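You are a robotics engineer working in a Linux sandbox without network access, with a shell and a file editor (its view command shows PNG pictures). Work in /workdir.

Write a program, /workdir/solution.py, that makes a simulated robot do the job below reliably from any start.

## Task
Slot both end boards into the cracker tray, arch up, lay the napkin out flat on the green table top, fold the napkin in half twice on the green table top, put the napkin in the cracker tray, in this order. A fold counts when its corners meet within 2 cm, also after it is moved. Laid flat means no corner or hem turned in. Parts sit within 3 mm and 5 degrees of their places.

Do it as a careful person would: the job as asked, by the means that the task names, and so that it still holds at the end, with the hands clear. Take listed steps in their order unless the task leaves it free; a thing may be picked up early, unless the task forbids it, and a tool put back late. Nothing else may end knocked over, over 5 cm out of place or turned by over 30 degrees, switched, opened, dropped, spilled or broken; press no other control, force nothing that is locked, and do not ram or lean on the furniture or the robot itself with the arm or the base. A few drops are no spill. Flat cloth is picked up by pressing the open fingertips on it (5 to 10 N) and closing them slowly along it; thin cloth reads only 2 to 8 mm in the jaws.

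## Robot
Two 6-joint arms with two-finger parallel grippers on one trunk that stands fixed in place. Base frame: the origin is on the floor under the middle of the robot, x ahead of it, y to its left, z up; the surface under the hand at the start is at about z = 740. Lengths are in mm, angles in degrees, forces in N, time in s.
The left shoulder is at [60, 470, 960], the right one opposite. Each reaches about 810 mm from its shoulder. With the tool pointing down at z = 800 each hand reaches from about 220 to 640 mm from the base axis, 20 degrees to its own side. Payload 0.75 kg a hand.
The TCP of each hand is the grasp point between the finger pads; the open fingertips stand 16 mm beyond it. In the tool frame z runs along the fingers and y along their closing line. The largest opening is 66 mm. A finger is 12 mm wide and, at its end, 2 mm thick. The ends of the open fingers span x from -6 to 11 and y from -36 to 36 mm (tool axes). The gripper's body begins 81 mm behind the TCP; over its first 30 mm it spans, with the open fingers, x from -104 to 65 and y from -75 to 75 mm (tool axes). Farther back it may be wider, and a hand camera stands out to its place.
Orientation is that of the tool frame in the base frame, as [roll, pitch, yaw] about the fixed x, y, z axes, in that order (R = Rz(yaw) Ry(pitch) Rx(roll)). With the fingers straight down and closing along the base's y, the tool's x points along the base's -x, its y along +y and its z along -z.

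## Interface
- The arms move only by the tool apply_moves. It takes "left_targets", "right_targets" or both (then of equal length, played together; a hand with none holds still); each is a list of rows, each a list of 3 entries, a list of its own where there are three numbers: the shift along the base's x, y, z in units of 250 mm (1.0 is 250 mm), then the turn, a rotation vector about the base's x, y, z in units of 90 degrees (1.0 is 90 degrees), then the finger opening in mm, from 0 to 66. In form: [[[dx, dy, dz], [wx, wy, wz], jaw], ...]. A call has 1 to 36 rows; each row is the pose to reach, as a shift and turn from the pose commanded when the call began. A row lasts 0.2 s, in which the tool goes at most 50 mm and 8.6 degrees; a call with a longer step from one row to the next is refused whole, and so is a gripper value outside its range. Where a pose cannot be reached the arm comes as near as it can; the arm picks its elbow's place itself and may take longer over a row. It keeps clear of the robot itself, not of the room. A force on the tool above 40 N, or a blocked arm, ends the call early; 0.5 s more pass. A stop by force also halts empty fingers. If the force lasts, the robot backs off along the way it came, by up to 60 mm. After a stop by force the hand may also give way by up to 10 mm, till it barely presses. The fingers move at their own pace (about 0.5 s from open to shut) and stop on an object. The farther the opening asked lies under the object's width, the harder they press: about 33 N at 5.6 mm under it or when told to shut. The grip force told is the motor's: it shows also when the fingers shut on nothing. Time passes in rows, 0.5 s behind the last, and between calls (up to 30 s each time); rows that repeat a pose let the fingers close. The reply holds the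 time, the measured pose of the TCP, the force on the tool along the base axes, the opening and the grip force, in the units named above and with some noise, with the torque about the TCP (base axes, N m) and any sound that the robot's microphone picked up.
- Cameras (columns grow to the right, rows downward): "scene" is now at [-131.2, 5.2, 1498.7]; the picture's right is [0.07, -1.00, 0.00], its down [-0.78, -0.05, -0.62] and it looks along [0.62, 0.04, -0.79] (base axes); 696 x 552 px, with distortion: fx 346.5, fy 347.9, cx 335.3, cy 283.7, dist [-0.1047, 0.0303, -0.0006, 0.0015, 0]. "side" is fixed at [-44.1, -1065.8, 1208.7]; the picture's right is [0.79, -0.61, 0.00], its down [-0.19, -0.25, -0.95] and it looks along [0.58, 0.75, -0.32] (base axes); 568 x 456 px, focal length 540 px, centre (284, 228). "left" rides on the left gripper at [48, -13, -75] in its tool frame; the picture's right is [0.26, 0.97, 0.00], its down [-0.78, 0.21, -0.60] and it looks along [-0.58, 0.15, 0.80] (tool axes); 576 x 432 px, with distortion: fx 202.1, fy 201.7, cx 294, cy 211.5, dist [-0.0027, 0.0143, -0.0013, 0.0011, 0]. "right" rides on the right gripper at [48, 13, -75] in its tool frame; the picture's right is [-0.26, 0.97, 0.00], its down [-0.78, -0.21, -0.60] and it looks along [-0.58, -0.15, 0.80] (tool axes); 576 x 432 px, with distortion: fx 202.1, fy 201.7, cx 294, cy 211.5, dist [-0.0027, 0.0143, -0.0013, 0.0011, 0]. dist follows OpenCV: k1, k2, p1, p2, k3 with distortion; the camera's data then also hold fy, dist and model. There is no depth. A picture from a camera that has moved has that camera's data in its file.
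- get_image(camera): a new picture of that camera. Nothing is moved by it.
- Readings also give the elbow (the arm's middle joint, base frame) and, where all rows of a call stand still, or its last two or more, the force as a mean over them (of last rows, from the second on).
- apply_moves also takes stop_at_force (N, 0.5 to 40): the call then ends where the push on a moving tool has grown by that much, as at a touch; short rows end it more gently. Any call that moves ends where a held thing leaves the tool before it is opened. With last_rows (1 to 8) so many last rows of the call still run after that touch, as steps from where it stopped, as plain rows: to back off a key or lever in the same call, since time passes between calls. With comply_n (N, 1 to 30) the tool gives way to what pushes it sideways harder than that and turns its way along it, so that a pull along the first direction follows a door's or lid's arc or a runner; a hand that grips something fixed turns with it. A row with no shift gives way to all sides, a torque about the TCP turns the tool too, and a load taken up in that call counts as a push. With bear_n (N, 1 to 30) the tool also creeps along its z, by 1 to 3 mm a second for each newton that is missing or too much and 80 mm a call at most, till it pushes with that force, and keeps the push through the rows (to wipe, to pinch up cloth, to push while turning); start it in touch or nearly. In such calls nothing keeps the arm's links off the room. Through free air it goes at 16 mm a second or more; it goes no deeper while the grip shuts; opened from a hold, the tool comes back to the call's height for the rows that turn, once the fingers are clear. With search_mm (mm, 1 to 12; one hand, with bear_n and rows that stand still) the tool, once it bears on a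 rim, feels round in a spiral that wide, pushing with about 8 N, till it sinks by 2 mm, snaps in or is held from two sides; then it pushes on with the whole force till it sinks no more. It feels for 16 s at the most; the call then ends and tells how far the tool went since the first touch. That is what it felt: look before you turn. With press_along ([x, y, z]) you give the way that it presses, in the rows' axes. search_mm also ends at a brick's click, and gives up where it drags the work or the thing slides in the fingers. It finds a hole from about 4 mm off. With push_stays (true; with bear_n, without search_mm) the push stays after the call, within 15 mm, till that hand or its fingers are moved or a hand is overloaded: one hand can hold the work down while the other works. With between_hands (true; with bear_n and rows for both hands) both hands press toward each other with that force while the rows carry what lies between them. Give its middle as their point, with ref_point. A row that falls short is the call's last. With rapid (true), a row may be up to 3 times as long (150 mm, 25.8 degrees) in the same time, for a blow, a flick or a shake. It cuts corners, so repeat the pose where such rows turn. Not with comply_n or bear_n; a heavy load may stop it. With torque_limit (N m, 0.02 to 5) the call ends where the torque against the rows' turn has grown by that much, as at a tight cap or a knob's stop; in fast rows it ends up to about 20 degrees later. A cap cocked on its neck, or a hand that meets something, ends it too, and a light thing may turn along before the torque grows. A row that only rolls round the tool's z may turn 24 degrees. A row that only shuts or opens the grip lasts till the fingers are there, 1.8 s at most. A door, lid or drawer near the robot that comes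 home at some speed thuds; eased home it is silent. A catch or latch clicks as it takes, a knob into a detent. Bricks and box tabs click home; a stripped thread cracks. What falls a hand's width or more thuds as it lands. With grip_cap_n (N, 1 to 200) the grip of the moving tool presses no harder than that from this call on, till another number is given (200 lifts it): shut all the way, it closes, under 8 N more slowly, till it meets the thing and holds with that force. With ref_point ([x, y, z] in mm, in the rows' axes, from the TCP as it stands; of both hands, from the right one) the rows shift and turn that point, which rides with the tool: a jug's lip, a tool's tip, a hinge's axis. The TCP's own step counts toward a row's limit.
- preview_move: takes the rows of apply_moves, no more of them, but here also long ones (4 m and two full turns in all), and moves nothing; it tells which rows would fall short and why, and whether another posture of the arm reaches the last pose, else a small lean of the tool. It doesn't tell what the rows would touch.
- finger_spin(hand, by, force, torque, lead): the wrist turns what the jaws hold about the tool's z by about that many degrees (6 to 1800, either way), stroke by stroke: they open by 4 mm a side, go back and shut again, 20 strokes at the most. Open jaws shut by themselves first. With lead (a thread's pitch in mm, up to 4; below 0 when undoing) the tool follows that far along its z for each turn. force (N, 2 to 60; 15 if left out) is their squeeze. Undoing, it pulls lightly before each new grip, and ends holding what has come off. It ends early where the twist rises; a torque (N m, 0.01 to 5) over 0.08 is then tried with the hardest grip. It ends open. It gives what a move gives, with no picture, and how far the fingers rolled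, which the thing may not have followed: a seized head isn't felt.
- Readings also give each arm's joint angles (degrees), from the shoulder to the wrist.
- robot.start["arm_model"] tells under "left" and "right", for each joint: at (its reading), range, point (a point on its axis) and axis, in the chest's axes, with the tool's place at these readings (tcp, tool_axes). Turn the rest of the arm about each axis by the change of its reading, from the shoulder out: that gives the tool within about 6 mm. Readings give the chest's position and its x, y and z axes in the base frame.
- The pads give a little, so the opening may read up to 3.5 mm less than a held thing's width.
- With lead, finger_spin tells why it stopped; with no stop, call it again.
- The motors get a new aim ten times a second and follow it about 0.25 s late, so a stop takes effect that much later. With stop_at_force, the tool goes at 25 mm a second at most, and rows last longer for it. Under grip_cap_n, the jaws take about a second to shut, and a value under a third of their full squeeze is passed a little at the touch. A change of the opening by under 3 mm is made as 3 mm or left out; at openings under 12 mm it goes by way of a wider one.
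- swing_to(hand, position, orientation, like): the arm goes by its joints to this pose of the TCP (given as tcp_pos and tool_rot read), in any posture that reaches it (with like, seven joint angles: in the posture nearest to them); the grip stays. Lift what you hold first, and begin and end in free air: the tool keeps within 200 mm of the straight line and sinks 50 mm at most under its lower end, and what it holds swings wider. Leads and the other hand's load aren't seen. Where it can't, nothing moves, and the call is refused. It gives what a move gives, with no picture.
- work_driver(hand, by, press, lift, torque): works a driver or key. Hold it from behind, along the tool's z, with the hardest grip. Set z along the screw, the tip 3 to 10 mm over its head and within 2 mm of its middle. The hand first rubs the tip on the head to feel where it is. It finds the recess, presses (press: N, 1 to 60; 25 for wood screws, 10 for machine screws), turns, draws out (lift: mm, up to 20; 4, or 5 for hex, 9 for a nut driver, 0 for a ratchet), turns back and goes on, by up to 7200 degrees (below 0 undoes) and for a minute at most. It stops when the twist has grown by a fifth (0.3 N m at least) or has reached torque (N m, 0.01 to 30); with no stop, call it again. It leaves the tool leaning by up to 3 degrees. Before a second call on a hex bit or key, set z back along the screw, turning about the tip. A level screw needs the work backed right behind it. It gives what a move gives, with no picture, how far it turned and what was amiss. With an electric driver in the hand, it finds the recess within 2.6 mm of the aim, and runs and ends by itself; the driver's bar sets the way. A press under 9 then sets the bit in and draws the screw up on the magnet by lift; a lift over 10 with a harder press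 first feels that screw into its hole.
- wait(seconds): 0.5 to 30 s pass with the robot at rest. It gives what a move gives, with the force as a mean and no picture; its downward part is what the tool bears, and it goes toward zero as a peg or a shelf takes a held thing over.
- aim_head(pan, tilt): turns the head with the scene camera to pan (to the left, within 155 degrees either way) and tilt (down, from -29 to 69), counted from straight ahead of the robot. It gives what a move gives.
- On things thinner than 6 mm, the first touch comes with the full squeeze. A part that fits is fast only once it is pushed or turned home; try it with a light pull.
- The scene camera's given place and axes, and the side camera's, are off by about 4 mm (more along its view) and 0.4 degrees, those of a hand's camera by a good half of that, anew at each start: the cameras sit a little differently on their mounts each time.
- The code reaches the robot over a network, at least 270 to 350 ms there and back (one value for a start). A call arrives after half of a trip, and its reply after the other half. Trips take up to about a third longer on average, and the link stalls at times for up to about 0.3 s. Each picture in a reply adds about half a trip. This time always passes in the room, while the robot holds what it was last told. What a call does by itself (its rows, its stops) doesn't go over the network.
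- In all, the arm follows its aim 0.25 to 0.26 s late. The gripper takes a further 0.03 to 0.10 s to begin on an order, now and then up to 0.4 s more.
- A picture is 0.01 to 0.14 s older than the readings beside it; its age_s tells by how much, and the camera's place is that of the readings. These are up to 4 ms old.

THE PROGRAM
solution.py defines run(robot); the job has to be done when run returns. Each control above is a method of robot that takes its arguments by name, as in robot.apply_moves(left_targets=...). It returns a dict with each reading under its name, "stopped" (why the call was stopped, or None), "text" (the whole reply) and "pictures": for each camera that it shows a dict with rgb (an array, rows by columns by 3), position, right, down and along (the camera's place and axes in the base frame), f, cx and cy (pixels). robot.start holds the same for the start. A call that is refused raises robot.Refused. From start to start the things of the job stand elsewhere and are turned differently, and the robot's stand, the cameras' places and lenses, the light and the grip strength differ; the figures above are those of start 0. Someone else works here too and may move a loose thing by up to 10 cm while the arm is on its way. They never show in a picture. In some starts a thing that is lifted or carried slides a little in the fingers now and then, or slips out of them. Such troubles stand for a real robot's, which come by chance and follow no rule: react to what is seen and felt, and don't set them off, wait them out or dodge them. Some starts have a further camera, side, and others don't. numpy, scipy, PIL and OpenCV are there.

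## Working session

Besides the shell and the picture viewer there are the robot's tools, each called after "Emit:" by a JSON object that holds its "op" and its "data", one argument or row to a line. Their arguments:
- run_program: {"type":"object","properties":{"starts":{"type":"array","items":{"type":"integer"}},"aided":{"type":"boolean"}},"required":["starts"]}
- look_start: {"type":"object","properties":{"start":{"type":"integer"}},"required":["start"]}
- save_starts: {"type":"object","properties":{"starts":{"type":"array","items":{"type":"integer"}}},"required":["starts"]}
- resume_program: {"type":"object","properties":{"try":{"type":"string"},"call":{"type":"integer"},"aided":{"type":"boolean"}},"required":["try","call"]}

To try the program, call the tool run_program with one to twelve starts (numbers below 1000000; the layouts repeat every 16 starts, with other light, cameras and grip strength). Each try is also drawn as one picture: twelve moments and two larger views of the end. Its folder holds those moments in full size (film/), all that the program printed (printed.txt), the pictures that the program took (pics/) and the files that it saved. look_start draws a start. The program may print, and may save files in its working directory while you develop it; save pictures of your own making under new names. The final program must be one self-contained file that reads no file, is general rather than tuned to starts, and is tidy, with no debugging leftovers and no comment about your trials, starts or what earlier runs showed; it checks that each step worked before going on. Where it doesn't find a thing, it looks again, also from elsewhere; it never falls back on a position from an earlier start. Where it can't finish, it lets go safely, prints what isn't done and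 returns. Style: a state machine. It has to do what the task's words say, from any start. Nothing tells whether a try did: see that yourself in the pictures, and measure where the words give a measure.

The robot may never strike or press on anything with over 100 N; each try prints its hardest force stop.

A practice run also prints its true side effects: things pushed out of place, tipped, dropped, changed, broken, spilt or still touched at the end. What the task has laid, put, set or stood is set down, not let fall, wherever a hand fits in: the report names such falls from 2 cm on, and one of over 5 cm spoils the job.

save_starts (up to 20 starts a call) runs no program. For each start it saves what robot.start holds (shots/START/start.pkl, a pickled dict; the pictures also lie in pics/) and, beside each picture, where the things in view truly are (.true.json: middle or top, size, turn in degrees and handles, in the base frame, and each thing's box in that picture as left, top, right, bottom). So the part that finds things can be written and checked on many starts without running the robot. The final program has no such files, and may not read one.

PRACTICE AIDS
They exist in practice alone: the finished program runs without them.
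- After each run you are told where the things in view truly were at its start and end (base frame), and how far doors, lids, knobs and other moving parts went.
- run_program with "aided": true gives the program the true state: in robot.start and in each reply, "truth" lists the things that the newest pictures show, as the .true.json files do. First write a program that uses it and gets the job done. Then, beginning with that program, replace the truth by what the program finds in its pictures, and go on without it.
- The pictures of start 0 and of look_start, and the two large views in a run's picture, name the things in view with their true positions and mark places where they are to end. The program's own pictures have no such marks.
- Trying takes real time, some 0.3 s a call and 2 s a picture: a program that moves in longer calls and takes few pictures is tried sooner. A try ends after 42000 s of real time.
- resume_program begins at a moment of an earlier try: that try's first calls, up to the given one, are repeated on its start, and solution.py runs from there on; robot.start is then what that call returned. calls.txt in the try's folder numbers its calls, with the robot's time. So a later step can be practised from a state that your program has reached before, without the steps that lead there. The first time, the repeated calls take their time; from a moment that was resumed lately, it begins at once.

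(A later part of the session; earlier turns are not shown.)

```bash
cd /workdir/runs; for s in 55 60 61; do echo "=========== $s"; cut -c1-330 065_start$s/dev.txt | grep -v "go err" | head -42; done
```

```text
=========== 55
[0 t0 r0] ===== orient
[16 t36 r84] calib 7 [ 462.2 -349.   740. ] 92.43666952721313 [ 0.6  0.   0.1 -1.8  0.   1.3] [ 0.7  0.  -0.1 -2.4  0.3 -1.9] [('crack', [462.0, -347.0, 761.0], 92.0, 0), ('end b', [663.0, -233.0, 775.0], -81.0, 0), ('end b', [706.0, -226.0, 775.0], -81.0, 0)]
[16 t36 r84] ===== fetch_board
[20 t45 r106] watch [[89.0, 85.0, 82.0], [79.0, 83.0, 60.0]] drift [ 0.  -0.  -0.7] [-0.2 -0.3  0. ]
[20 t45 r106]    fit [([684.6, -231.8, 740.0], -81.1), ([662.9, -234.7, 746.0], -80.9), ([706.2, -229.2, 746.0], -81.1)] [] true [('crack', [462.0, -347.0, 761.0], 92.0, 0), ('end b', [663.0, -233.0, 775.0], -81.0, 0), ('end b', [706.0, -226.0, 775.0], -81.0, 0)]
[20 t45 r106] SETBACK in go a pose is out of the right arm's reach
[20 t45 r106] SETBACK in take a pose is out of the right arm's reach
[20 t45 r106] SETBACK in fetch_board a pose is out of the right arm's reach
[20 t45 r106] ===== count_boards
[24 t54 r125] ===== fetch_board
[28 t63 r145] watch [[99.0, 88.0, 90.0], [84.0, 94.0, 63.0]] drift [-0.  -0.2 -0.5] [-0.1 -0.2  0.2]
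[28 t63 r145]    fit [([684.4, -231.7, 740.0], -81.1), ([663.0, -234.7, 746.0], -81.0), ([706.0, -228.7, 746.0], -81.0)] [] true [('crack', [462.0, -347.0, 761.0], 92.0, 0), ('end b', [663.0, -233.0, 775.0], -81.0, 0), ('end b', [706.0, -226.0, 775.0], -81.0, 0)]
[28 t63 r145] SETBACK in go a pose is out of the right arm's reach
[28 t63 r145] SETBACK in take a pose is out of the right arm's reach
[28 t63 r145] SETBACK in fetch_board a pose is out of the right arm's reach
[28 t63 r145] ===== count_boards
[32 t72 r163] ===== fetch_board
[36 t80 r186] watch [[88.0, 89.0, 94.0], [81.0, 93.0, 59.0]] drift [ 0.  -0.2 -0.2] [-0.2  0.1  0.1]
[36 t80 r186]    fit [([684.3, -231.8, 740.0], -81.0), ([663.1, -234.8, 746.0], -80.9), ([706.6, -227.6, 746.0], -81.0)] [] true [('crack', [462.0, -347.0, 761.0], 92.0, 0), ('end b', [663.0, -233.0, 775.0], -81.0, 0), ('end b', [706.0, -226.0, 775.0], -81.0, 0)]
[40 t88 r198] took gap 9.0 F [-9.5 -2.4  1.4] [18.7 -0.  39.7] [('crack', [462.0, -347.0, 761.0], 92.0, 0), ('end b', [659.0, -233.0, 775.0], -81.0, 10), ('end b', [706.0, -226.0, 775.0], -81.0, 0)]
[40 t88 r199] plan pull -20.0 -21.0
[41 t90 r207] pulled [('crack', [462.0, -347.0, 761.0], 92.0, 0), ('end b', [646.0, -228.0, 781.0], -101.0, 1), ('end b', [690.0, -236.0, 775.0], -101.0, 0)]
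[43 t94 r215] lifted 9.0 [('crack', [462.0, -347.0, 761.0], 92.0, 0), ('end b', [646.0, -227.0, 864.0], -101.0, 1), ('end b', [690.0, -236.0, 775.0], -101.0, 0)]
[43 t94 r215] ===== seat_board
[46 t98 r228] watch [[100.0, 96.0], [82.0, 93.0]] drift [ 0.3 -0.1  0.2] [-0.  -0.3  0.2]
[46 t98 r228]    fit [([461.9, -349.0, 740.0], 92.4), ([346.4, -358.0, 801.0], -87.0)] [array([ 0.4, -0. ,  0.3, -0.1,  0.3, -0. ])] true [('crack', [462.0, -347.0, 761.0], 92.0, 0), ('end b', [346.0, -355.0, 831.0], -87.0, 1), ('end b', [690.0, -236.0, 775.0], -101.0, 0)]
[54 t109 r262] watch [[100.0, 92.0], [83.0, 94.0]] drift [-0.2  0.1 -0.1] [-0.  -0.1 -0. ]
[54 t109 r262]    fit [([462.2, -346.7, 740.0], 91.7), ([345.4, -350.6, 747.1], -88.3)] [array([-0.6, -0.1, -0.1, -0. ,  0.2, -0.1])] true [('crack', [462.0, -345.0, 761.0], 92.0, 0), ('end b', [346.0, -349.0, 777.0], -88.0, 0), ('end b', [690.0, -236.0, 775.0], -101.0, 0)]
[56 t114 r269] seated [('crack', [462.0, -345.0, 761.0], 92.0, 0), ('end b', [346.0, -349.0, 777.0], -88.0, 0), ('end b', [690.0, -236.0, 775.0], -101.0, 0)]
[56 t114 r269] ===== fetch_board
[61 t127 r301] watch [[84.0, 78.0], [100.0, 66.0]] drift [-0.  -0.1 -0.3] [-0.1 -0.1 -0. ]
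[61 t127 r301]    fit [([668.6, -233.9, 740.0], -101.0), ([690.3, -237.9, 746.0], -101.0)] [] true [('crack', [462.0, -345.0, 761.0], 92.0, 0), ('end b', [346.0, -349.0, 777.0], -88.0, 0), ('end b', [690.0, -236.0, 775.0], -101.0, 0)]
[63 t132 r309] took gap 9.0 F [-8.2 -1.3  2.6] [33.5 -0.  40.8] [('crack', [462.0, -345.0, 761.0], 92.0, 0), ('end b', [346.0, -349.0, 777.0], -88.0, 0), ('end b', [688.0, -235.0, 775.0], -101.0, 8)]
[63 t132 r309] plan pull 0.0 0.0
[65 t135 r319] lifted 9.0 [('crack', [462.0, -345.0, 761.0], 92.0, 0), ('end b', [346.0, -349.0, 777.0], -88.0, 0), ('end b', [688.0, -234.0, 863.0], -101.0, 9)]
[65 t135 r319] ===== seat_board
[66 t138 r327]   stopped: stopped in row 7 (right hand): the held thing left the tool; the commanded pose is now the measured one
[66 t138 r327] SETBACK in seat the right arm did not arrive
[66 t138 r327] SETBACK in seat_board the right arm did not arrive
[66 t138 r327] ===== count_boards
[70 t146 r344] ===== fetch_board
[76 t156 r367] SETBACK in fetch_board the rack is not to be seen
=========== 60
[0 t0 r0] ===== orient
[16 t35 r75] calib 7 [ 408.8 -302.1  740. ] 81.20765868873748 [ 0.6 -0.1  0.2 -2.3 -1.2 -0.8] [-0.2 -0.  -0.3 -0.1  0.8 -3.2] [('crack', [409.0, -299.0, 761.0], -98.0, 0), ('end b', [644.0, -271.0, 775.0], -124.0, 0), ('end b', [681.0, -296.0, 775.0], -124.0, 0)]
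[16 t35 r75] ===== fetch_board
[20 t44 r100] watch [[58.0, 86.0, 65.0], [81.0, 92.0, 63.0]] drift [ 0.2 -0.1  0.4] [ 0.  -0.1 -0. ]
[20 t44 r100]    fit [([663.2, -286.2, 740.0], -124.0), ([644.6, -274.7, 746.0], -124.0), ([681.6, -299.3, 746.0], -124.1)] [] true [('crack', [409.0, -299.0, 761.0], -98.0, 0), ('end b', [644.0, -271.0, 775.0], -124.0, 0), ('end b', [681.0, -296.0, 775.0], -124.0, 0)]
[24 t52 r113] took gap 9.2 F [0.3 0.4 1.1] [ 2.9  0.  47.2] [('crack', [409.0, -299.0, 761.0], -98.0, 0), ('end b', [646.0, -272.0, 775.0], -124.0, 1), ('end b', [681.0, -296.0, 775.0], -124.0, 0)]
[24 t52 r113] plan pull 0.0 0.0
[26 t56 r125]   stopped: stopped in row 4 (right hand): the held thing left the tool; the commanded pose is now the measured one
[26 t56 r125] SETBACK in lift the board slipped from the fingers
[26 t56 r125] SETBACK in fetch_board the board slipped from the fingers
[26 t56 r125] ===== count_boards
[30 t65 r146] ===== fetch_board
[38 t80 r186] watch [[96.0, 37.0, 78.0], [23.0, 30.0, 59.0]] drift [ 0.1  0.3 -0.7] [ 0.1 -0.   0. ]
[38 t80 r186]    fit [([663.5, -286.6, 740.0], -123.7), ([650.1, -268.5, 746.0], -123.7), ([681.5, -299.7, 746.0], -123.8)] [] true [('crack', [409.0, -299.0, 761.0], -98.0, 0), ('end b', [616.0, -244.0, 755.0], -123.0, 110), ('end b', [682.0, -296.0, 775.0], -123.0, 0)]
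[38 t80 r186] SETBACK in take the board is not where it was
[38 t80 r186] SETBACK in fetch_board the board is not where it was
[38 t80 r186] ===== count_boards
[42 t91 r205] ===== fetch_board
[48 t101 r226] SETBACK in fetch_board the rack is not to be seen
[48 t101 r226] ===== count_boards
[52 t106 r237] ===== fetch_board
[60 t122 r274] watch [[60.0, 15.0, 29.0], [34.0, 26.0, 58.0]] drift [ 0.4  0.3 -0.7] [ 0.1 -0.2 -0.1]
[60 t122 r274]    fit [([664.2, -286.6, 740.0], -125.1), ([649.5, -269.8, 746.0], -125.3), ([681.6, -300.3, 746.0], -125.1)] [] true [('crack', [409.0, -299.0, 761.0], -98.0, 0), ('end b', [616.0, -244.0, 755.0], -123.0, 110), ('end b', [682.0, -296.0, 775.0], -123.0, 0)]
[60 t122 r274] SETBACK in take the board is not where it was
[60 t122 r274] SETBACK in fetch_board the board is not where it was
[60 t122 r274] ===== count_boards
[64 t133 r294] ===== fetch_board
[70 t142 r315] SETBACK in fetch_board the rack is not to be seen
[70 t142 r315] ===== count_boards
[74 t147 r327] ===== fetch_board
[80 t157 r349] SETBACK in fetch_board the rack is not to be seen
[80 t157 r349] ===== count_boards
[84 t162 r362] ===== fetch_board
[90 t172 r388] SETBACK in fetch_board the rack is not to be seen
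[90 t172 r388] ===== count_boards
[94 t177 r402] ===== fetch_board
[100 t187 r426] SETBACK in fetch_board the rack is not to be seen
[100 t187 r426] ===== count_boards
[104 t192 r439] ===== give_up
=========== 61
[0 t0 r0] ===== orient
[16 t35 r86] calib 7 [ 357.2 -248.2  740. ] 86.03063540631187 [ 0.4 -0.3 -0.2 -4.4 -0.5 -2.2] [ 1.8  0.1  0.1 -7.3  1.9 -2.5] [('crack', [363.0, -240.0, 761.0], -93.0, 0), ('end b', [573.0, -130.0, 775.0], -118.0, 0), ('end b', [612.0, -151.0, 775.0], -118.0, 0)]
[16 t35 r86] ===== fetch_board
[20 t44 r112] watch [[63.0, 93.0, 57.0], [70.0, 94.0, 70.0]] drift [0.1 0.  1.3] [-0.1 -0.3 -0.4]
[20 t44 r112]    fit [([588.2, -149.2, 740.0], -119.0), ([568.7, -139.6, 746.0], -119.0), ([607.4, -160.8, 746.0], -119.2)] [] true [('crack', [363.0, -240.0, 761.0], -93.0, 0), ('end b', [573.0, -130.0, 775.0], -118.0, 0), ('end b', [612.0, -151.0, 775.0], -118.0, 0)]
[24 t51 r123] took gap 9.2 F [2.8 1.  1.2] [ 6.7 -0.  40.2] [('crack', [363.0, -240.0, 761.0], -93.0, 0), ('end b', [572.0, -130.0, 775.0], -118.0, 1), ('end b', [612.0, -151.0, 775.0], -118.0, 0)]
[24 t51 r123] plan pull 0.0 0.0
[26 t54 r133] lifted 9.2 [('crack', [363.0, -240.0, 761.0], -93.0, 0), ('end b', [572.0, -130.0, 865.0], -119.0, 0), ('end b', [612.0, -151.0, 775.0], -118.0, 0)]
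[26 t54 r133] ===== seat_board
[26 t54 r133] SETBACK in seat_board the slot is out of reach
[26 t54 r133] ===== count_boards
[26 t54 r133] lifted 9.2 [('crack', [363.0, -240.0, 761.0], -93.0, 0), ('end b', [572.0, -130.0, 865.0], -119.0, 0), ('end b', [612.0, -151.0, 775.0], -118.0, 0)]
[27 t54 r134] ===== seat_board
[27 t54 r134] SETBACK in seat_board the slot is out of reach
[27 t54 r134] ===== count_boards
[27 t54 r134] lifted 9.2 [('crack', [363.0, -240.0, 761.0], -93.0, 0), ('end b', [572.0, -130.0, 866.0], -119.0, 0), ('end b', [612.0, -151.0, 775.0], -118.0, 0)]
[28 t54 r137] ===== seat_board
[28 t54 r138] SETBACK in seat_board the slot is out of reach
[28 t54 r138] ===== count_boards
[28 t54 r138] lifted 9.2 [('crack', [363.0, -240.0, 761.0], -93.0, 0), ('end b', [572.0, -130.0, 867.0], -119.0, 0), ('end b', [612.0, -151.0, 775.0], -118.0, 0)]
[29 t54 r141] ===== seat_board
[29 t54 r141] SETBACK in seat_board the slot is out of reach
[29 t54 r141] ===== count_boards
[29 t54 r141] lifted 9.2 [('crack', [363.0, -240.0, 761.0], -93.0, 0), ('end b', [572.0, -130.0, 867.0], -119.0, 0), ('end b', [612.0, -151.0, 775.0], -118.0, 0)]
[30 t54 r144] ===== seat_board
[30 t54 r144] SETBACK in seat_board the slot is out of reach
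[30 t54 r144] ===== count_boards
[30 t54 r144] lifted 9.2 [('crack', [363.0, -240.0, 761.0], -93.0, 0), ('end b', [572.0, -130.0, 867.0], -119.0, 0), ('end b', [612.0, -151.0, 775.0], -118.0, 0)]
[31 t54 r146] ===== seat_board
[31 t54 r146] SETBACK in seat_board the slot is out of reach
[31 t54 r146] ===== count_boards
[31 t54 r146] lifted 9.2 [('crack', [363.0, -240.0, 761.0], -93.0, 0), ('end b', [572.0, -130.0, 867.0], -119.0, 0), ('end b', [612.0, -151.0, 775.0], -118.0, 0)]
[32 t54 r149] ===== seat_board
[32 t54 r149] SETBACK in seat_board the slot is out of reach
[32 t54 r149] ===== count_boards
[32 t54 r149] lifted 9.2 [('crack', [363.0, -240.0, 761.0], -93.0, 0), ('end b', [572.0, -130.0, 868.0], -119.0, 0), ('end b', [612.0, -151.0, 775.0], -118.0, 0)]
[33 t54 r151] ===== seat_board
[33 t54 r151] SETBACK in seat_board the slot is out of reach
[33 t54 r151] ===== count_boards
[33 t54 r151] lifted 9.2 [('crack', [363.0, -240.0, 761.0], -93.0, 0), ('end b', [573.0, -130.0, 868.0], -119.0, 0), ('end b', [612.0, -151.0, 775.0], -118.0, 0)]
[34 t54 r154] ===== seat_board
[34 t54 r154] SETBACK in seat_board the slot is out of reach
```

```bash
cd /workdir
cd runs; for s in 50 51 52 53 57 58; do echo "=========== $s"; n=$(grep -n "===== stow" 065_start$s/dev.txt | head -1 | cut -d: -f1); tail -n +$((n-2)) 065_start$s/dev.txt | head -22 | awk '/===== spread/{exit} {print}' | grep -v "=====\|END\|cloth\|bear 6" | sed 's/^\[\([0-9]*\) [^]]*\]/\1/; s/ top .* d / d /' | cut -c1-190; done
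```

```text
=========== 50
260 VIEW (398,-111,1) (398,-109,2) (372,-117,1) (385,-115,2) d [ 2 13 14 14 27 27] stowed False near 244.0
260 bite l [362.  77.] yaw 168 lean 9 askew r [380. -98.] yaw -85 lean 15
265 corner [ 382.8 -124.4  743.7] -> [ 382.  -125.   743.7] out [ 0.1 -1. ]
275   bear 12.0 r tip [ 381.  -104.2  743.1] tilt -0.6 gap 66.1
276   bear 12.0 r tip [ 383.3 -102.1  742.7] tilt 0.2 gap 3.1
276 pinch r tip [ 383. -102.  743.] F [-5. -7. 12.] gap 3.1 fl 0.8 (386,-112,0) (386,-109,1) (388,-116,1) (387,-110,6) d [3 5 5 6 7 8]
279 follow r tip [ 383. -101.  763.] F [ 0. -0. -2.] gap 2.1 fl 0.8 (390,-113,1) (390,-112,2) (387,-115,21) (386,-109,26) d [ 1  8 19 20 25 26]
282 follow r tip [ 493. -419.  754.] F [-5. -0.  3.] gap 2.1 fl 0.8 (408,-147,1) (389,-205,1) (495,-431,16) (491,-427,18) d [  6  61 245 250 293 297]
284 released (409,-149,1) (389,-205,1) (496,-423,11) (487,-421,11) d [  9  59 237 243 283 288]
286 VIEW (409,-149,1) (389,-205,1) (496,-423,11) (487,-421,11) d [  9  59 237 243 283 288] stowed True near 244.0
=========== 51
191 VIEW (395,-72,3) (414,-60,5) (400,-73,1) (405,-74,1) d [ 5  5 10 17 20 23] stowed False near 250.0
191 bite l [381. 121.] yaw 173 lean 9 askew r [405. -54.] yaw -82 lean 15
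196 corner [408.8 -79.5 744.1] -> [406.8 -81.2 744.1] out [ 0.1 -1. ]
200   bear 12.0 r tip [403.9 -60.7 742.8] tilt 0.2 gap 65.1
201   bear 12.0 r tip [402.8 -54.7 742.6] tilt -0.2 gap 2.6
201 pinch r tip [403. -55. 743.] F [-12. -15.  20.] gap 2.6 fl 0.8 (400,-63,17) (399,-55,17) (400,-67,10) (401,-66,0) d [ 8  8 10 14 17 20]
204 follow r tip [405. -53. 763.] F [ 0.  1. -4.] gap 2.5 fl 0.8 (402,-61,37) (402,-53,37) (403,-65,30) (404,-64,20) d [ 8  8 10 14 17 20]
207 follow r tip [ 495. -338.  756.] F [-6. -2.  9.] gap 2.3 fl 0.8 (495,-338,34) (491,-331,31) (500,-342,28) (503,-344,20) d [ 9  9  9 15 17 21]
209 released (495,-348,26) (495,-339,25) (504,-347,20) (507,-337,10) d [ 9 11 13 14 19 23]
211 VIEW (495,-348,26) (495,-339,25) (504,-347,20) (507,-337,10) d [ 9 11 13 14 19 23] stowed True near 250.0
=========== 52
155 VIEW (444,-71,2) (438,-62,3) (442,-68,4) (446,-67,1) d [ 4  5  5  7 10 11] stowed False near 226.0
155 bite l [425. 128.] yaw 177 lean 9 askew r [447. -46.] yaw -82 lean 15
160 corner [450.3 -71.7 743.6] -> [448.2 -74.1 743.6] out [ 0.1 -1. ]
165   bear 12.0 r tip [445.5 -54.4 742.2] tilt 0.0 gap 66.1
166   bear 12.0 r tip [447.4 -50.4 742.2] tilt -0.0 gap 2.5
166 pinch r tip [447. -50. 742.] F [-5. -8. 10.] gap 2.5 fl 0.3 (446,-62,13) (444,-54,8) (445,-62,12) (444,-63,0) d [ 1  9 10 12 12 13]
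169 follow r tip [448. -46. 765.] F [ 5.  3. -4.] gap 2.5 fl 0.3 (447,-57,36) (445,-49,31) (446,-58,35) (445,-59,24) d [ 2 10 10 11 12 12]
172 follow r tip [ 284. -336.  751.] F [-1.  0. 21.] gap 2.5 fl 0.3 (271,-343,22) (276,-335,17) (275,-339,24) (367,-249,8) d [  6   8  11 126 130 135]
174 released (275,-336,30) (278,-336,29) (276,-344,38) (367,-249,8) d [  3  11  12 126 129 135]
176 VIEW (275,-336,30) (278,-336,29) (276,-344,38) (367,-249,8) d [  3  11  12 126 129 135] stowed True near 226.0
=========== 53
141 VIEW (374,-107,3) (395,-100,4) (384,-103,2) (382,-100,2) d [ 4 11 11 12 13 22] stowed False near 248.0
141 bite l [372.  89.] yaw 170 lean 9 askew r [382. -88.] yaw -87 lean 15
146 corner [ 383.  -113.7  743.1] -> [ 381.1 -117.   743.1] out [ 0. -1.]
150   bear 12.0 r tip [380.3 -95.2 741.7] tilt -0.1 gap 66.0
151   bear 12.0 r tip [385.5 -91.6 741.5] tilt -0.1 gap 3.9
151 pinch r tip [386. -92. 742.] F [-4. -6.  7.] gap 3.9 fl -0.3 (385,-103,9) (385,-93,10) (385,-103,0) (385,-99,1) d [ 4  9  9 10 11 14]
154 follow r tip [386. -90. 761.] F [ 0.  1. -3.] gap 2.0 fl -0.3 (385,-102,27) (386,-92,29) (386,-101,21) (385,-97,21) d [ 4  6  8  9 10 12]
157 follow r tip [ 484. -411.  755.] F [-5. -0.  4.] gap 2.0 fl -0.3 (488,-418,26) (482,-410,23) (477,-423,16) (487,-416,18) d [ 8  9 10 12 16 16]
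159 released (484,-426,30) (489,-417,24) (477,-425,18) (490,-420,18) d [ 7 12 14 14 15 16]
161 VIEW (484,-426,30) (489,-417,24) (477,-425,18) (490,-420,18) d [ 7 12 14 14 15 16] stowed True near 248.0
=========== 57
221 VIEW (343,-113,1) (347,-115,1) (325,-112,3) (347,-111,3) d [ 4  4  5 18 22 22] stowed False near 222.0
221 bite l [359.  74.] yaw 167 lean 9 askew r [ 338. -101.] yaw -96 lean 15
226 corner [ 335.2 -126.8  744.6] -> [ 329.1 -129.   744.6] out [-0.1 -1. ]
230   bear 12.0 r tip [ 330.9 -107.8  744. ] tilt -0.0 gap 65.7
231   bear 12.0 r tip [ 328.7 -102.3  743.7] tilt 0.4 gap 1.8
231 pinch r tip [ 329. -102.  744.] F [-7. -9. 14.] gap 1.8 fl 1.8 (332,-108,0) (332,-109,1) (332,-107,2) (333,-103,4) d [1 2 2 5 6 7]
234 follow r tip [334. -98. 768.] F [ 0.  0. -3.] gap 1.8 fl 1.8 (338,-104,24) (338,-104,25) (338,-102,26) (338,-98,28) d [1 2 3 4 7 7]
237 follow r tip [ 439. -378.  756.] F [-3. -0.  8.] gap 1.8 fl 1.8 (445,-382,18) (445,-383,19) (444,-381,19) (440,-377,19) d [1 2 2 6 7 8]
239 released (447,-385,9) (450,-385,10) (441,-387,13) (444,-379,19) d [ 3  7 10 10 12 12]
241 VIEW (447,-385,9) (450,-385,10) (441,-387,13) (444,-379,19) d [ 3  7 10 10 12 12] stowed True near 222.0
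=========== 58
175 VIEW (337,-112,1) (339,-113,1) (333,-107,4) (342,-107,4) d [2 7 7 8 9 9] stowed False near 222.0
175 bite l [371.  88.] yaw 169 lean 9 askew r [343. -86.] yaw -98 lean 15
180 corner [ 340.  -111.9  745.2] -> [ 338.1 -113.5  745.2] out [-0.1 -1. ]
184   bear 12.0 r tip [341.1 -93.8 743.6] tilt 0.0 gap 66.0
185   bear 12.0 r tip [338.9 -87.  743.7] tilt 0.1 gap 2.3
185 pinch r tip [339. -87. 744.] F [-8. -9. 12.] gap 2.3 fl 1.9 (337,-108,0) (337,-106,7) (338,-91,21) (339,-93,17) d [ 5  7 17 21 23 27]
188 follow r tip [339. -85. 764.] F [ 0. -0. -4.] gap 2.3 fl 1.9 (337,-105,21) (337,-104,27) (338,-88,42) (339,-90,38) d [ 5  6 18 22 23 27]
191 follow r tip [ 431. -409.  755.] F [-4. -0.  4.] gap 2.0 fl 1.9 (438,-428,8) (436,-419,29) (424,-406,33) (427,-408,30) d [ 5 14 18 23 32 36]
193 released (439,-426,10) (440,-427,19) (426,-409,43) (440,-412,30) d [ 9 19 19 24 33 39]
195 VIEW (439,-426,10) (440,-427,19) (426,-409,43) (440,-412,30) d [ 9 19 19 24 33 39] stowed True near 222.0
```

```bash
cd /workdir; cat dev/ff.py; python3 dev/ff.py 065 48 50 51 52 53 57 58;  python3 dev/ff.py 061 32 35 39 40 41 43 45 47
```

```text
import sys,re,glob
run=sys.argv[1]
for s in sys.argv[2:]:
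    t=open('/workdir/runs/%s_start%s/dev.txt'%(run,s)).read().split('\n'); on=False; last=''
    for i,l in enumerate(t):
        if ' VIEW ' in l: last=l; lc=t[i+1]
        if '===== fold' in l:
            on=True; print('#',s,re.sub(r' stowed.*','',last[last.index('VIEW')+5:]), lc[lc.index('len'):]); continue
        if on and '=====' in l: on=False
        if on and 'bear' not in l and ' lay end' not in l:
            l=re.sub(r'F \[[^\]]*\] ','',l); l=re.sub(r' fl [-\d.]+','',l); l=re.sub(r'\[(\d+) t\d+ r\d+\]',r'\1',l); l=re.sub(r' open [\d.]+','',l); l=re.sub(r'\. +',' ',l).replace('tip ','').replace('.]',']').replace('[ ','[')
            l=re.sub(r' (2|3|4)\d\d (2|3|4)\d\d (3|4)\d\d (3|4)\d\d\]',']',l)
            print('  ',l[:150])
# 48 (269,-125,1) (613,-124,1) (613,217,1) (267,219,1) top 5 open 1.00 d [341 344 344 346 485 487] len [347. 343. 347. 349.] blunt [6. 1. 4. 4.] rag [2. 1. 1. 4.] area 1.04 skew 4 flaws 0.9
   215 take l [442 203] yaw -90 lean 5 r [441 -112] yaw -90 lean 0
   220 pinch l [449 198 743] gap 2.3 r [451 -106 743] gap 2.1 (300,-128,1) (601,-127,1) (600,221,1) (295,216,1) top 19 d [301 305]
   221 follow l [452 200 759] gap 2.3 r [458 -100 770] gap 1.9 (311,-129,1) (600,-126,1) (601,221,1) (296,214,1) top 45 d [289 305]
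   222 follow l [525 270 908] gap 2.3 r [526 -47 911] gap 1.9 (538,-58,19) (543,-64,20) (531,281,12) (527,280,10) top 187 d [ 5   8]
   223 follow l [300 265 746] gap 2.3 r [301 -46 748] gap 1.9 (452,-62,1) (456,-65,2) (454,282,1) (452,283,1) top 23 d [ 2   5]
   225 released (452,-62,1) (456,-65,2) (453,283,1) (451,283,1) top 21 d [ 2   5]
   227 follow l [334 -24 808] gap 2.1 (452,-62,1) (456,-64,2) (449,-58,3) (465,-34,3) top 82 d [5  5  9 29 31 31]
   228 follow l [302 -46 751] gap 2.1 (448,-67,1) (452,-70,2) (433,-84,1) (450,-64,3) top 26 d [4  5  6 23 24 26]
   230 released (443,-70,1) (447,-73,2) (423,-89,1) (443,-69,3) top 30 d [2  5  6 28 28 29]
# 48 (614,190,1) (599,-149,1) (261,-128,1) (277,203,1) top 8 open 0.98 d [331 337 339 339 475 477] len [344. 346. 339. 339.] blunt [6. 2. 6. 4.] rag [2. 4. 3. 3.] area 1.01 skew 3 flaws 0.9
   297 take l [448 185] yaw -93 lean 5 r [432 -125] yaw -93 lean 0
   302 pinch l [458 180 742] gap 2.1 r [437 -121 743] gap 2.1 (607,192,1) (584,-150,1) (284,-131,1) (308,208,1) top 17 d [299 301]
   303 follow l [457 180 759] gap 2.1 r [437 -121 758] gap 2.1 (606,191,2) (584,-150,1) (284,-131,1) (309,208,1) top 34 d [297 301]
   304 follow l [532 266 907] gap 2.1 r [534 -46 910] gap 2.1 (540,273,15) (545,-63,25) (540,-63,19) (537,270,14) top 189 d [ 4   8]
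   305 follow l [311 264 747] gap 2.1 r [309 -43 747] gap 2.1 (461,279,6) (462,-61,3) (460,-60,2) (458,281,5) top 23 d [ 2   4]
   307 released (460,279,6) (462,-61,3) (459,-60,1) (457,281,5) top 23 d [ 4   4]
   309 follow l [342 -23 806] gap 1.9 (456,-57,5) (462,-63,2) (459,-60,1) (473,-30,1) top 81 d [4  6  9 32 33 35]
   310 follow l [310 -43 750] gap 1.9 (437,-82,1) (458,-70,2) (456,-67,1) (457,-59,2) top 26 d [4  8 11 24 24 30]
   312 released (436,-82,1) (458,-70,2) (455,-67,1) (456,-60,2) top 22 d [4  7 10 24 25 30]
# 50 (253,-180,2) (598,-178,1) (600,164,2) (255,161,1) top 5 open 1.00 d [341 342 345 345 482 489] len [346. 346. 345. 346.] blunt [3. 3. 3. 4.] rag [2. 3. 3. 2.] area 1.03 skew 6 flaws 0.6
   234 take l [425 153] yaw -90 lean 10 r [427 -162] yaw -90 lean 0
   239 pinch l [433 147 742] gap 2.4 r [434 -158 742] gap 2.1 (282,-182,2) (585,-179,1) (587,166,1) (285,164,1) top 20 d [302 303]
   240 follow l [434 147 760] gap 2.1 r [435 -156 759] gap 2.1 (285,-182,2) (585,-179,1) (588,166,1) (287,164,1) top 35 d [300 301]
   241 follow l [524 270 906] gap 2.1 r [524 -47 909] gap 2.1 (535,-64,14) (539,-63,19) (539,280,15) (540,274,12) top 185 d [ 6   7]
   242 follow l [301 265 745] gap 2.1 r [299 -46 748] gap 2.1 (458,-66,1) (457,-64,2) (461,280,2) (460,279,1) top 23 d [ 2   2]
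   244 released (458,-66,1) (457,-64,2) (461,280,2) (460,279,1) top 23 d [ 2   2]
   246 follow l [332 -24 807] gap 2.1 (458,-66,1) (457,-64,2) (455,-68,2) (470,-44,3) top 84 d [2  4  4 24 25 28]
   247 follow l [300 -46 749] gap 2.1 (456,-70,1) (455,-68,2) (438,-90,1) (453,-75,3) top 27 d [2  6  7 21 27 28]
   249 released (456,-71,1) (455,-69,2) (437,-90,1) (453,-76,3) top 20 d [2  6  7 21 27 28]
# 51 (610,275,1) (265,275,1) (258,-67,1) (604,-66,1) top 6 open 1.00 d [341 342 345 346 481 491] len [349. 343. 348. 345.] blunt [5. 2. 1. 6.] rag [2. 6. 2. 6.] area 1.04 skew 8 flaws 0.8
   156 take l [442 255] yaw -92 lean 5 r [433 -53] yaw -92 lean 5
   161 pinch l [448 252 740] gap 2.3 r [437 -50 743] gap 2.1 (597,279,2) (291,276,1) (283,-68,1) (585,-68,1) top 18 d [302 306]
   162 follow l [449 252 758] gap 2.3 r [438 -50 761] gap 2.0 (597,279,2) (293,276,1) (283,-68,1) (585,-68,1) top 36 d [302 304]
   163 follow l [532 288 905] gap 2.3 r [537 -19 912] gap 2.0 (534,311,9) (530,304,10) (561,-35,22) (560,-32,22) top 188 d [ 3   8]
   164 follow l [311 287 744] gap 2.3 r [310 -19 749] gap 2.0 (462,312,2) (457,306,1) (457,-40,1) (461,-35,1) top 23 d [ 6   8]
   166 released (462,312,2) (456,306,1) (456,-40,1) (461,-35,1) top 20 d [ 7   9]
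   168 follow l [342 1 806] gap 2.2 (460,-24,2) (470,-4,5) (456,-40,2) (461,-36,2) top 80 d [6 12 16 23 33 39]
   169 follow l [311 -17 746] gap 2.3 (447,-47,3) (461,-27,4) (454,-44,1) (458,-41,2) top 20 d [5  8 13 14 19 24]
   171 released (451,-45,3) (464,-24,5) (455,-44,1) (460,-41,1) top 18 d [5  6 10 18 22 25]
# 52 (589,-49,1) (595,293,1) (248,302,1) (243,-40,1) top 7 open 1.00 d [342 342 346 347 485 489] len [348. 346. 347. 342.] blunt [4. 2. 2. 3.] rag [1. 4. 2. 5.] area 1.03 skew -5 flaws 0.5
   129 take l [424 279] yaw -91 lean 5 r [421 -29] yaw -91 lean 5
   134 pinch l [432 274 741] gap 2.2 r [427 -22 743] gap 2.2 (574,-52,2) (580,295,1) (275,306,1) (271,-39,1) top 21 d [303 305]
   135 follow l [431 274 757] gap 2.2 r [429 -20 762] gap 2.0 (574,-52,2) (579,295,1) (275,306,1) (274,-40,1) top 38 d [300 304]
   136 follow l [572 287 909] gap 2.2 r [570 -19 907] gap 2.0 (601,-36,18) (576,304,12) (575,306,14) (544,-30,17) top 186 d [ 3  57]
   137 follow l [352 286 744] gap 2.2 r [352 -19 748] gap 2.0 (503,-37,2) (503,308,1) (498,311,1) (502,-34,1) top 22 d [ 3   6]
   139 released (503,-37,2) (502,308,1) (498,311,1) (502,-34,1) top 21 d [ 3   5]
   141 follow l [384 4 804] gap 2.2 (502,-38,5) (502,-10,4) (514,-6,5) (502,-34,1) top 80 d [6 13 24 28 31 34]
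   142 follow l [351 -22 751] gap 2.5 (502,-39,2) (492,-35,3) (503,-36,4) (502,-34,1) top 30 d [4  4  5 10 11 11]
   144 released (502,-39,2) (492,-35,3) (501,-35,4) (502,-34,1) top 17 d [3  5  5  9 10 11]
# 53 (618,220,1) (272,215,1) (269,-126,1) (611,-124,1) top 5 open 0.99 d [341 342 344 346 479 491] len [349. 341. 347. 343.] blunt [4. 3. 2. 2.] rag [2. 2. 2. 2.] area 1.03 skew 14 flaws 1.0
   115 take l [446 198] yaw -91 lean 5 r [443 -113] yaw -91 lean 0
   120 pinch l [454 193 741] gap 2.3 r [448 -108 742] gap 5.1 (608,223,1) (301,218,1) (296,-129,1) (597,-125,1) top 18 d [301 307]
   121 follow l [455 193 759] gap 2.3 r [450 -106 762] gap 2.0 (607,223,1) (303,218,1) (299,-129,1) (597,-125,1) top 38 d [298 304]
   122 follow l [524 268 905] gap 2.3 r [526 -43 907] gap 2.0 (530,290,10) (531,285,9) (538,-55,10) (538,-53,16) top 183 d [ 5   6]
   123 follow l [301 264 745] gap 2.2 r [298 -46 746] gap 2.0 (456,287,2) (453,283,1) (453,-62,4) (450,-59,4) top 22 d [ 4   5]
   125 released (455,287,2) (452,283,1) (453,-62,4) (450,-59,4) top 22 d [ 4   5]
   127 follow l [330 -23 806] gap 2.2 (452,-64,5) (466,-35,4) (453,-62,3) (449,-60,4) top 82 d [3  5  5 30 30 32]
   128 follow l [299 -47 745] gap 2.3 (445,-76,3) (458,-56,3) (451,-66,2) (447,-65,2) top 21 d [4 11 12 12 14 24]
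   130 released (445,-76,3) (457,-57,3) (451,-66,2) (447,-65,2) top 17 d [4 11 11 12 13 22]
# 57 (241,-121,1) (589,-118,1) (588,224,1) (241,224,1) top 5 open 0.99 d [342 345 347 348 488 489] len [346. 341. 345. 345.] blunt [3. 1. 2. 3.] rag [1. 3. 1. 3.] area 1.03 skew 2 flaws 0.5
   186 take l [411 202] yaw -90 lean 5 r [410 -110] yaw -90 lean 0
   191 pinch l [420 199 740] gap 2.1 r [412 -107 743] gap 7.5 (265,-123,1) (570,-124,1) (577,225,1) (271,226,1) top 20 d [305 306]
   192 follow l [421 200 760] gap 2.1 r [412 -105 760] gap 1.5 (263,-121,1) (569,-124,1) (577,225,1) (273,226,1) top 37 d [304 306]
   193 follow l [505 252 909] gap 2.1 r [506 -57 911] gap 1.5 (519,-72,13) (519,-70,17) (516,277,14) (515,274,14) top 187 d [ 3   4]
   194 follow l [281 255 744] gap 2.1 r [278 -58 748] gap 1.5 (434,-72,1) (439,-70,1) (441,279,2) (440,275,1) top 22 d [ 4   5]
   196 released (432,-72,1) (437,-70,1) (441,277,2) (439,274,1) top 22 d [ 4   5]
   198 follow l [308 -37 806] gap 1.8 (431,-72,1) (436,-70,1) (429,-75,3) (449,-47,2) top 82 d [4  5  9 26 31 34]
   199 follow l [282 -57 746] gap 1.8 (427,-82,1) (432,-80,1) (413,-95,2) (434,-74,3) top 21 d [5  7 11 19 24 30]
   201 released (425,-82,1) (430,-80,1) (413,-95,2) (435,-73,3) top 25 d [5  9 14 18 23 31]
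# 58 (248,-64,1) (592,-63,1) (592,278,1) (249,279,1) top 10 open 0.99 d [341 343 343 344 484 485] len [346. 344. 347. 345.] blunt [4. 2. 3. 3.] rag [2. 4. 2. 3.] area 1.03 skew 5 flaws 0.5
   149 take l [421 268] yaw -90 lean 0 r [419 -50] yaw -90 lean 0
   154 pinch l [428 265 741] gap 2.3 r [425 -42 744] gap 3.3 (273,-63,1) (576,-64,1) (580,282,4) (278,282,1) top 18 d [302 303]
   155 follow l [431 266 759] gap 2.0 r [425 -42 760] gap 2.0 (274,-62,1) (576,-64,1) (582,282,5) (281,283,1) top 36 d [301 302]
   156 follow l [504 258 907] gap 2.0 r [505 -62 911] gap 2.0 (514,-77,16) (517,-76,17) (510,266,11) (504,265,9) top 186 d [ 3   6]
   157 follow l [280 256 745] gap 2.0 r [279 -58 750] gap 2.0 (433,-77,1) (435,-76,1) (436,269,6) (436,268,1) top 23 d [ 2   5]
   159 released (434,-77,1) (436,-76,1) (436,269,6) (435,268,1) top 21 d [ 2   5]
   161 follow l [313 -37 807] gap 2.0 (434,-77,1) (436,-76,1) (436,-50,8) (445,-35,5) top 82 d [2 18 27 28 42 44]
   162 follow l [278 -59 747] gap 2.0 (434,-77,1) (436,-76,1) (428,-77,6) (435,-68,5) top 24 d [2  8  9  9 10 11]
   164 released (433,-77,1) (435,-77,1) (427,-77,4) (433,-69,4) top 16 d [2  7  9  9  9 10]
# 32 (261,227,1) (251,-119,2) (596,-130,5) (608,214,1) top 6 open 1.00 d [344 345 346 347 488 490] len [346. 346. 344. 347.] blunt [1. 1. 1. 2.] rag [1. 3. 1. 2.] area 1.04 skew -6 flaws 0.8
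   139 take l [434 206] yaw -91 lean 5 r [428 -109] yaw -91 lean 0
   144 pinch l [444 200 743] gap 4.4 r [435 -105 743] gap 2.2 (288,227,1) (280,-121,2) (581,-131,7) (592,215,1) top 18 d [301 304]
   145 follow l [448 199 761] gap 1.9 r [435 -105 757] gap 2.2 (296,230,1) (279,-118,2) (581,-131,7) (592,215,1) top 36 d [296 302]
   146 follow l [525 268 909] gap 1.9 r [523 -48 910] gap 2.2 (525,284,12) (518,-61,15) (530,-65,16) (525,281,12) top 187 d [ 3  13]
   147 follow l [301 267 748] gap 1.9 r [301 -46 749] gap 2.2 (453,286,1) (455,-60,1) (455,-63,6) (456,284,2) top 24 d [ 4   6]
   149 released (453,286,1) (455,-60,1) (455,-62,6) (455,284,2) top 20 d [ 3   5]
   151 follow l [322 -31 807] gap 1.9 (454,-54,7) (453,-62,1) (453,-65,7) (440,-49,4) top 80 d [7 10 11 15 19 21]
   152 follow l [307 -50 754] gap 1.9 (453,-67,7) (449,-66,1) (449,-69,6) (433,-57,3) top 29 d [5  6  7 18 20 23]
   154 released (452,-68,7) (449,-66,1) (449,-69,6) (433,-57,3) top 26 d [3  6  7 18 20 22]
# 35 (250,232,9) (593,251,1) (607,-95,1) (266,-108,5) top 9 open 1.00 d [340 341 344 346 484 486] len [344. 344. 345. 346.] blunt [3. 2. 3. 6.] rag [3. 2. 2. 6.] area 1.03 skew -4 flaws 1.3
   270 take l [429 222] yaw -88 lean 5 r [442 -97] yaw -88 lean 10
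   275 pinch l [437 217 740] gap 2.4 r [448 -89 743] gap 8.6 (279,240,10) (582,249,1) (592,-99,1) (290,-102,3) top 20 d [302 303]
   276 follow l [437 217 758] gap 2.4 r [453 -83 768] gap 2.0 (281,241,9) (581,250,1) (597,-96,1) (299,-102,5) top 42 d [298 300]
   277 follow l [532 296 905] gap 2.4 r [535 -25 910] gap 2.0 (509,310,16) (521,316,16) (552,-25,15) (505,-18,16) top 184 d [13  48]
   278 follow l [311 293 744] gap 2.4 r [311 -24 753] gap 2.0 (458,311,1) (459,316,1) (462,-31,1) (453,-32,2) top 27 d [ 5   9]
   280 released (457,312,1) (458,317,1) (462,-30,1) (453,-32,2) top 21 d [ 5   9]
   282 follow l [334 -10 805] gap 2.4 (463,-20,13) (463,-25,8) (461,-30,1) (453,-30,1) top 82 d [7  8  9 13 16 19]
   283 follow l [315 -24 747] gap 2.2 (463,-20,15) (464,-27,7) (462,-30,1) (454,-30,1) top 23 d [7  8 11 12 17 19]
   285 released (462,-21,15) (462,-27,7) (460,-30,1) (453,-31,1) top 16 d [7  7 10 12 17 19]
# 39 (655,199,1) (312,196,2) (312,-144,1) (637,-123,1) top 16 open 0.98 d [323 326 340 343 455 485] len [345. 343. 343. 344.] blunt [ 8. 13.  2.  4.] rag [ 3. 10.  1.  6.] area 1.02 skew 11 flaws 1.3
   120 take l [483 181] yaw -91 lean 5 r [478 -132] yaw -91 lean 0
   125 pinch l [487 180 742] gap 2.0 r [487 -128 746] gap 2.0 (638,205,1) (334,194,2) (339,-147,1) (632,-132,1) top 17 d [293 304]
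   126 follow l [486 180 757] gap 2.0 r [490 -125 767] gap 2.0 (638,205,1) (334,194,2) (341,-148,1) (633,-134,1) top 38 d [292 304]
   127 follow l [613 237 912] gap 2.0 r [554 -70 916] gap 2.0 (630,252,18) (622,246,18) (555,-87,23) (560,-77,34) top 190 d [10  16]
   128 follow l [389 274 747] gap 2.0 r [331 -33 751] gap 2.0 (545,266,1) (541,260,1) (478,-76,2) (480,-69,2) top 24 d [ 7   7]
   130 released (545,266,1) (540,260,1) (478,-76,2) (481,-69,2) top 24 d [ 8   8]
   132 follow l [351 -20 802] gap 2.0 (463,-81,10) (480,-63,6) (477,-76,1) (477,-71,2) top 77 d [5  9 14 17 19 25]
   133 follow l [339 -33 750] gap 2.0 (461,-92,4) (480,-74,6) (477,-79,1) (477,-75,2) top 26 d [4  5  8 21 23 26]
   135 released (459,-92,4) (478,-74,6) (476,-80,1) (476,-75,2) top 26 d [5  5  8 21 24 26]
# 40 (606,238,1) (271,240,1) (279,-102,1) (607,-100,3) top 13 open 0.97 d [328 335 338 342 472 478] len [341. 337. 348. 343.] blunt [10. 11. 11.  4.] rag [5. 9. 3. 8.] area 1.00 skew 4 flaws 1.1
   128 take l [449 221] yaw -91 lean 5 r [444 -82] yaw -91 lean 5
   133 pinch l [453 219 742] gap 5.4 r [453 -76 742] gap 2.4 (595,249,1) (295,241,1) (304,-103,1) (601,-98,3) top 18 d [297 300]
   134 follow l [454 218 762] gap 2.0 r [455 -74 762] gap 2.4 (595,248,1) (298,241,1) (304,-103,1) (600,-99,3) top 39 d [296 297]
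   135 follow l [593 300 906] gap 2.0 r [591 -7 901] gap 2.4 (593,320,13) (587,316,12) (603,-7,15) (609,-25,13) top 181 d [ 7  19]
   136 follow l [374 297 748] gap 2.0 r [371 -7 751] gap 2.4 (522,317,2) (516,316,1) (512,-29,4) (519,-29,8) top 26 d [ 6   8]
   138 released (520,317,2) (516,316,1) (512,-29,4) (520,-29,8) top 23 d [ 4   9]
   140 follow l [390 6 802] gap 1.7 (499,-44,4) (519,-17,4) (511,-30,2) (519,-30,5) top 77 d [9 13 15 19 24 34]
   141 follow l [377 -7 750] gap 1.7 (497,-52,1) (518,-29,4) (512,-31,1) (519,-33,3) top 27 d [4  7  8 26 29 31]
   143 released (494,-54,1) (515,-31,4) (510,-33,1) (517,-34,3) top 27 d [4  6  7 26 31 31]
# 40 (248,-97,1) (571,-55,1) (562,270,8) (242,231,0) top 10 open 0.99 d [322 325 326 328 436 483] len [340. 342. 340. 344.] blunt [ 2. 13.  2. 14.] rag [3. 7. 3. 3.] area 1.01 skew 2 flaws 1.5
   248 take l [401 239] yaw -86 lean 10 r [421 -72] yaw -86 lean 0
   253 pinch l [409 236 743] gap 2.0 r [426 -67 741] gap 7.5 (273,-99,1) (556,-58,1) (551,270,10) (266,233,0) top 20 d [286 288]
   254 follow l [411 236 762] gap 2.0 r [430 -62 764] gap 2.0 (277,-97,1) (556,-57,1) (550,270,9) (269,234,0) top 40 d [282 283]
   255 follow l [584 302 909] gap 2.0 r [582 -11 902] gap 1.7 (565,-27,13) (569,-11,25) (592,320,19) (587,307,24) top 184 d [15  20]
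   256 follow l [363 303 744] gap 2.0 r [366 -6 755] gap 1.7 (497,-31,1) (493,-5,2) (510,320,12) (508,313,9) top 30 d [ 8  26]
   258 released (497,-31,1) (493,-4,2) (509,320,11) (507,313,9) top 20 d [ 8  27]
   260 follow l [383 9 806] gap 2.0 (494,-34,1) (492,-8,1) (497,-38,4) (510,-6,1) top 80 d [6 18 26 31 32 35]
   261 follow l [372 -5 750] gap 2.0 (495,-36,1) (492,-10,1) (498,-43,1) (510,-7,1) top 26 d [8 18 26 33 34 38]
   263 released (495,-36,1) (492,-10,1) (498,-43,1) (510,-7,1) top 23 d [8 18 26 33 34 38]
# 41 (238,210,1) (246,-109,3) (582,-122,11) (585,221,1) top 16 open 0.97 d [319 336 343 347 473 478] len [335. 346. 345. 334.] blunt [10.  4.  3.  3.] rag [8. 3. 1. 9.] area 0.99 skew -14 flaws 1.1
   186 take l [410 197] yaw -88 lean 10 r [423 -112] yaw -88 lean 0
   191 pinch l [418 191 741] gap 3.1 r [427 -106 744] gap 8.1 (268,222,1) (268,-125,2) (568,-130,8) (574,213,1) top 18 d [300 306]
   192 follow l [422 189 761] gap 1.8 r [429 -104 761] gap 1.8 (279,225,1) (267,-121,2) (572,-128,9) (574,213,1) top 37 d [295 305]
   193 follow l [501 252 905] gap 1.8 r [501 -59 903] gap 1.8 (508,275,10) (490,-64,7) (501,-77,24) (512,265,9) top 182 d [11  24]
   194 follow l [282 252 746] gap 1.8 r [281 -54 755] gap 1.8 (437,276,1) (435,-68,1) (425,-77,8) (444,265,2) top 24 d [13  15]
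   196 released (437,276,1) (435,-68,1) (426,-76,8) (443,266,2) top 23 d [12  14]
   198 follow l [302 -38 804] gap 1.8 (438,-72,3) (425,-88,1) (414,-96,8) (427,-63,2) top 80 d [14 15 21 25 34 36]
   199 follow l [287 -56 749] gap 1.8 (432,-83,3) (416,-94,1) (405,-102,8) (418,-73,2) top 27 d [15 17 20 21 32 33]
   201 released (428,-84,3) (412,-95,1) (400,-103,8) (414,-75,2) top 34 d [16 17 20 20 32 34]
# 43 (262,232,1) (264,-115,1) (602,-107,1) (609,227,1) top 9 open 1.00 d [334 338 347 347 480 486] len [340. 338. 347. 351.] blunt [3. 7. 1. 3.] rag [5. 8. 1. 2.] area 1.02 skew 1 flaws 1.0
   152 take l [432 210] yaw -90 lean 5 r [430 -103] yaw -90 lean 0
   157 pinch l [441 206 741] gap 2.1 r [438 -97 741] gap 2.1 (290,233,1) (290,-115,1) (572,-126,1) (595,218,1) top 18 d [282 305]
   158 follow l [442 205 759] gap 1.9 r [441 -94 759] gap 1.9 (294,234,1) (295,-114,1) (570,-126,1) (595,217,1) top 36 d [275 301]
   159 follow l [533 277 908] gap 1.9 r [531 -36 903] gap 2.1 (539,295,10) (525,-49,17) (547,-50,16) (548,290,14) top 184 d [11  22]
   160 follow l [311 280 746] gap 1.9 r [313 -32 753] gap 2.1 (467,300,1) (462,-48,1) (461,-51,1) (470,295,3) top 29 d [ 3   6]
   162 released (467,300,1) (463,-47,1) (461,-50,1) (469,295,3) top 23 d [ 4   6]
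   164 follow l [333 -17 803] gap 1.9 (472,-31,3) (463,-46,1) (461,-50,1) (463,-30,2) top 79 d [4  9 16 18 20 22]
   165 follow l [317 -32 747] gap 1.9 (477,-36,3) (463,-46,1) (461,-50,1) (469,-36,2) top 25 d [4  8 12 16 17 21]
   167 released (477,-37,3) (463,-46,1) (461,-50,1) (468,-35,3) top 22 d [4  9 12 17 17 21]
# 45 (228,273,1) (247,-57,1) (574,-65,1) (566,269,1) top 9 open 0.98 d [327 331 334 338 456 484] len [349. 339. 345. 349.] blunt [15.  8.  1.  8.] rag [4. 4. 3. 4.] area 1.03 skew -16 flaws 1.5
   210 take l [393 247] yaw -88 lean 5 r [401 -66] yaw -88 lean 0
   215 pinch l [405 241 744] gap 3.6 r [408 -61 743] gap 2.2 (266,280,1) (277,-52,1) (562,-73,1) (556,272,1) top 20 d [286 290]
   216 follow l [405 241 762] gap 2.4 r [410 -58 762] gap 2.2 (274,284,1) (278,-47,1) (562,-72,1) (555,272,1) top 38 d [281 285]
   217 follow l [504 302 910] gap 2.4 r [502 -12 906] gap 2.2 (505,338,23) (508,3,27) (498,-12,16) (508,323,13) top 186 d [18  21]
   218 follow l [281 302 746] gap 2.4 r [280 -10 752] gap 2.2 (414,340,1) (419,8,2) (438,-13,1) (426,330,2) top 25 d [16  28]
   220 released (413,342,1) (419,10,3) (438,-11,1) (424,331,2) top 22 d [16  28]
   222 follow l [301 6 809] gap 2.4 (425,-18,2) (419,10,1) (435,-13,1) (423,-16,1) top 86 d [3 11 12 26 28 29]
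   223 follow l [287 -11 752] gap 2.4 (423,-29,1) (416,8,1) (431,-16,1) (418,-26,1) top 29 d [6 15 16 28 34 38]
   225 released (423,-28,1) (416,8,1) (432,-16,1) (418,-25,1) top 18 d [6 15 17 29 33 37]
# 47 (314,345,1) (650,270,1) (582,-61,1) (246,18,1) top 13 open 0.99 d [334 338 344 345 476 486] len [346. 341. 344. 349.] blunt [11.  6.  9.  3.] rag [6. 2. 2. 3.] area 1.03 skew -15 flaws 1.1
   202 take l [485 298] yaw -100 lean 0 r [428 -6] yaw -88 lean 10
   207 pinch l [491 295 745] gap 6.2 r [434 1 743] gap 6.2 (342,347,1) (636,272,1) (563,-65,1) (268,11,1) top 19 d [303 305]
   208 follow l [492 294 762] gap 1.9 r [436 2 761] gap 1.9 (342,346,1) (637,268,1) (555,-67,1) (275,10,1) top 34 d [290 305]
   209 follow l [512 372 905] gap 1.6 r [506 63 904] gap 1.9 (500,384,6) (513,367,8) (513,25,26) (478,61,11) top 177 d [21  52]
   210 follow l [293 376 748] gap 1.6 r [293 65 749] gap 1.9 (438,386,1) (441,368,2) (417,25,1) (421,44,1) top 22 d [18  19]
   212 released (438,387,1) (441,370,1) (417,30,1) (420,47,1) top 21 d [17  17]
   214 follow l [314 80 809] gap 1.6 (443,66,1) (424,60,5) (413,26,1) (419,46,1) top 84 d [15 20 21 31 36 50]
   215 follow l [299 64 752] gap 1.6 (435,55,1) (416,50,4) (409,21,1) (415,41,1) top 33 d [10 20 21 24 30 43]
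   217 released (434,54,2) (415,50,5) (408,21,1) (414,41,1) top 36 d [10 20 21 24 30 42]
```

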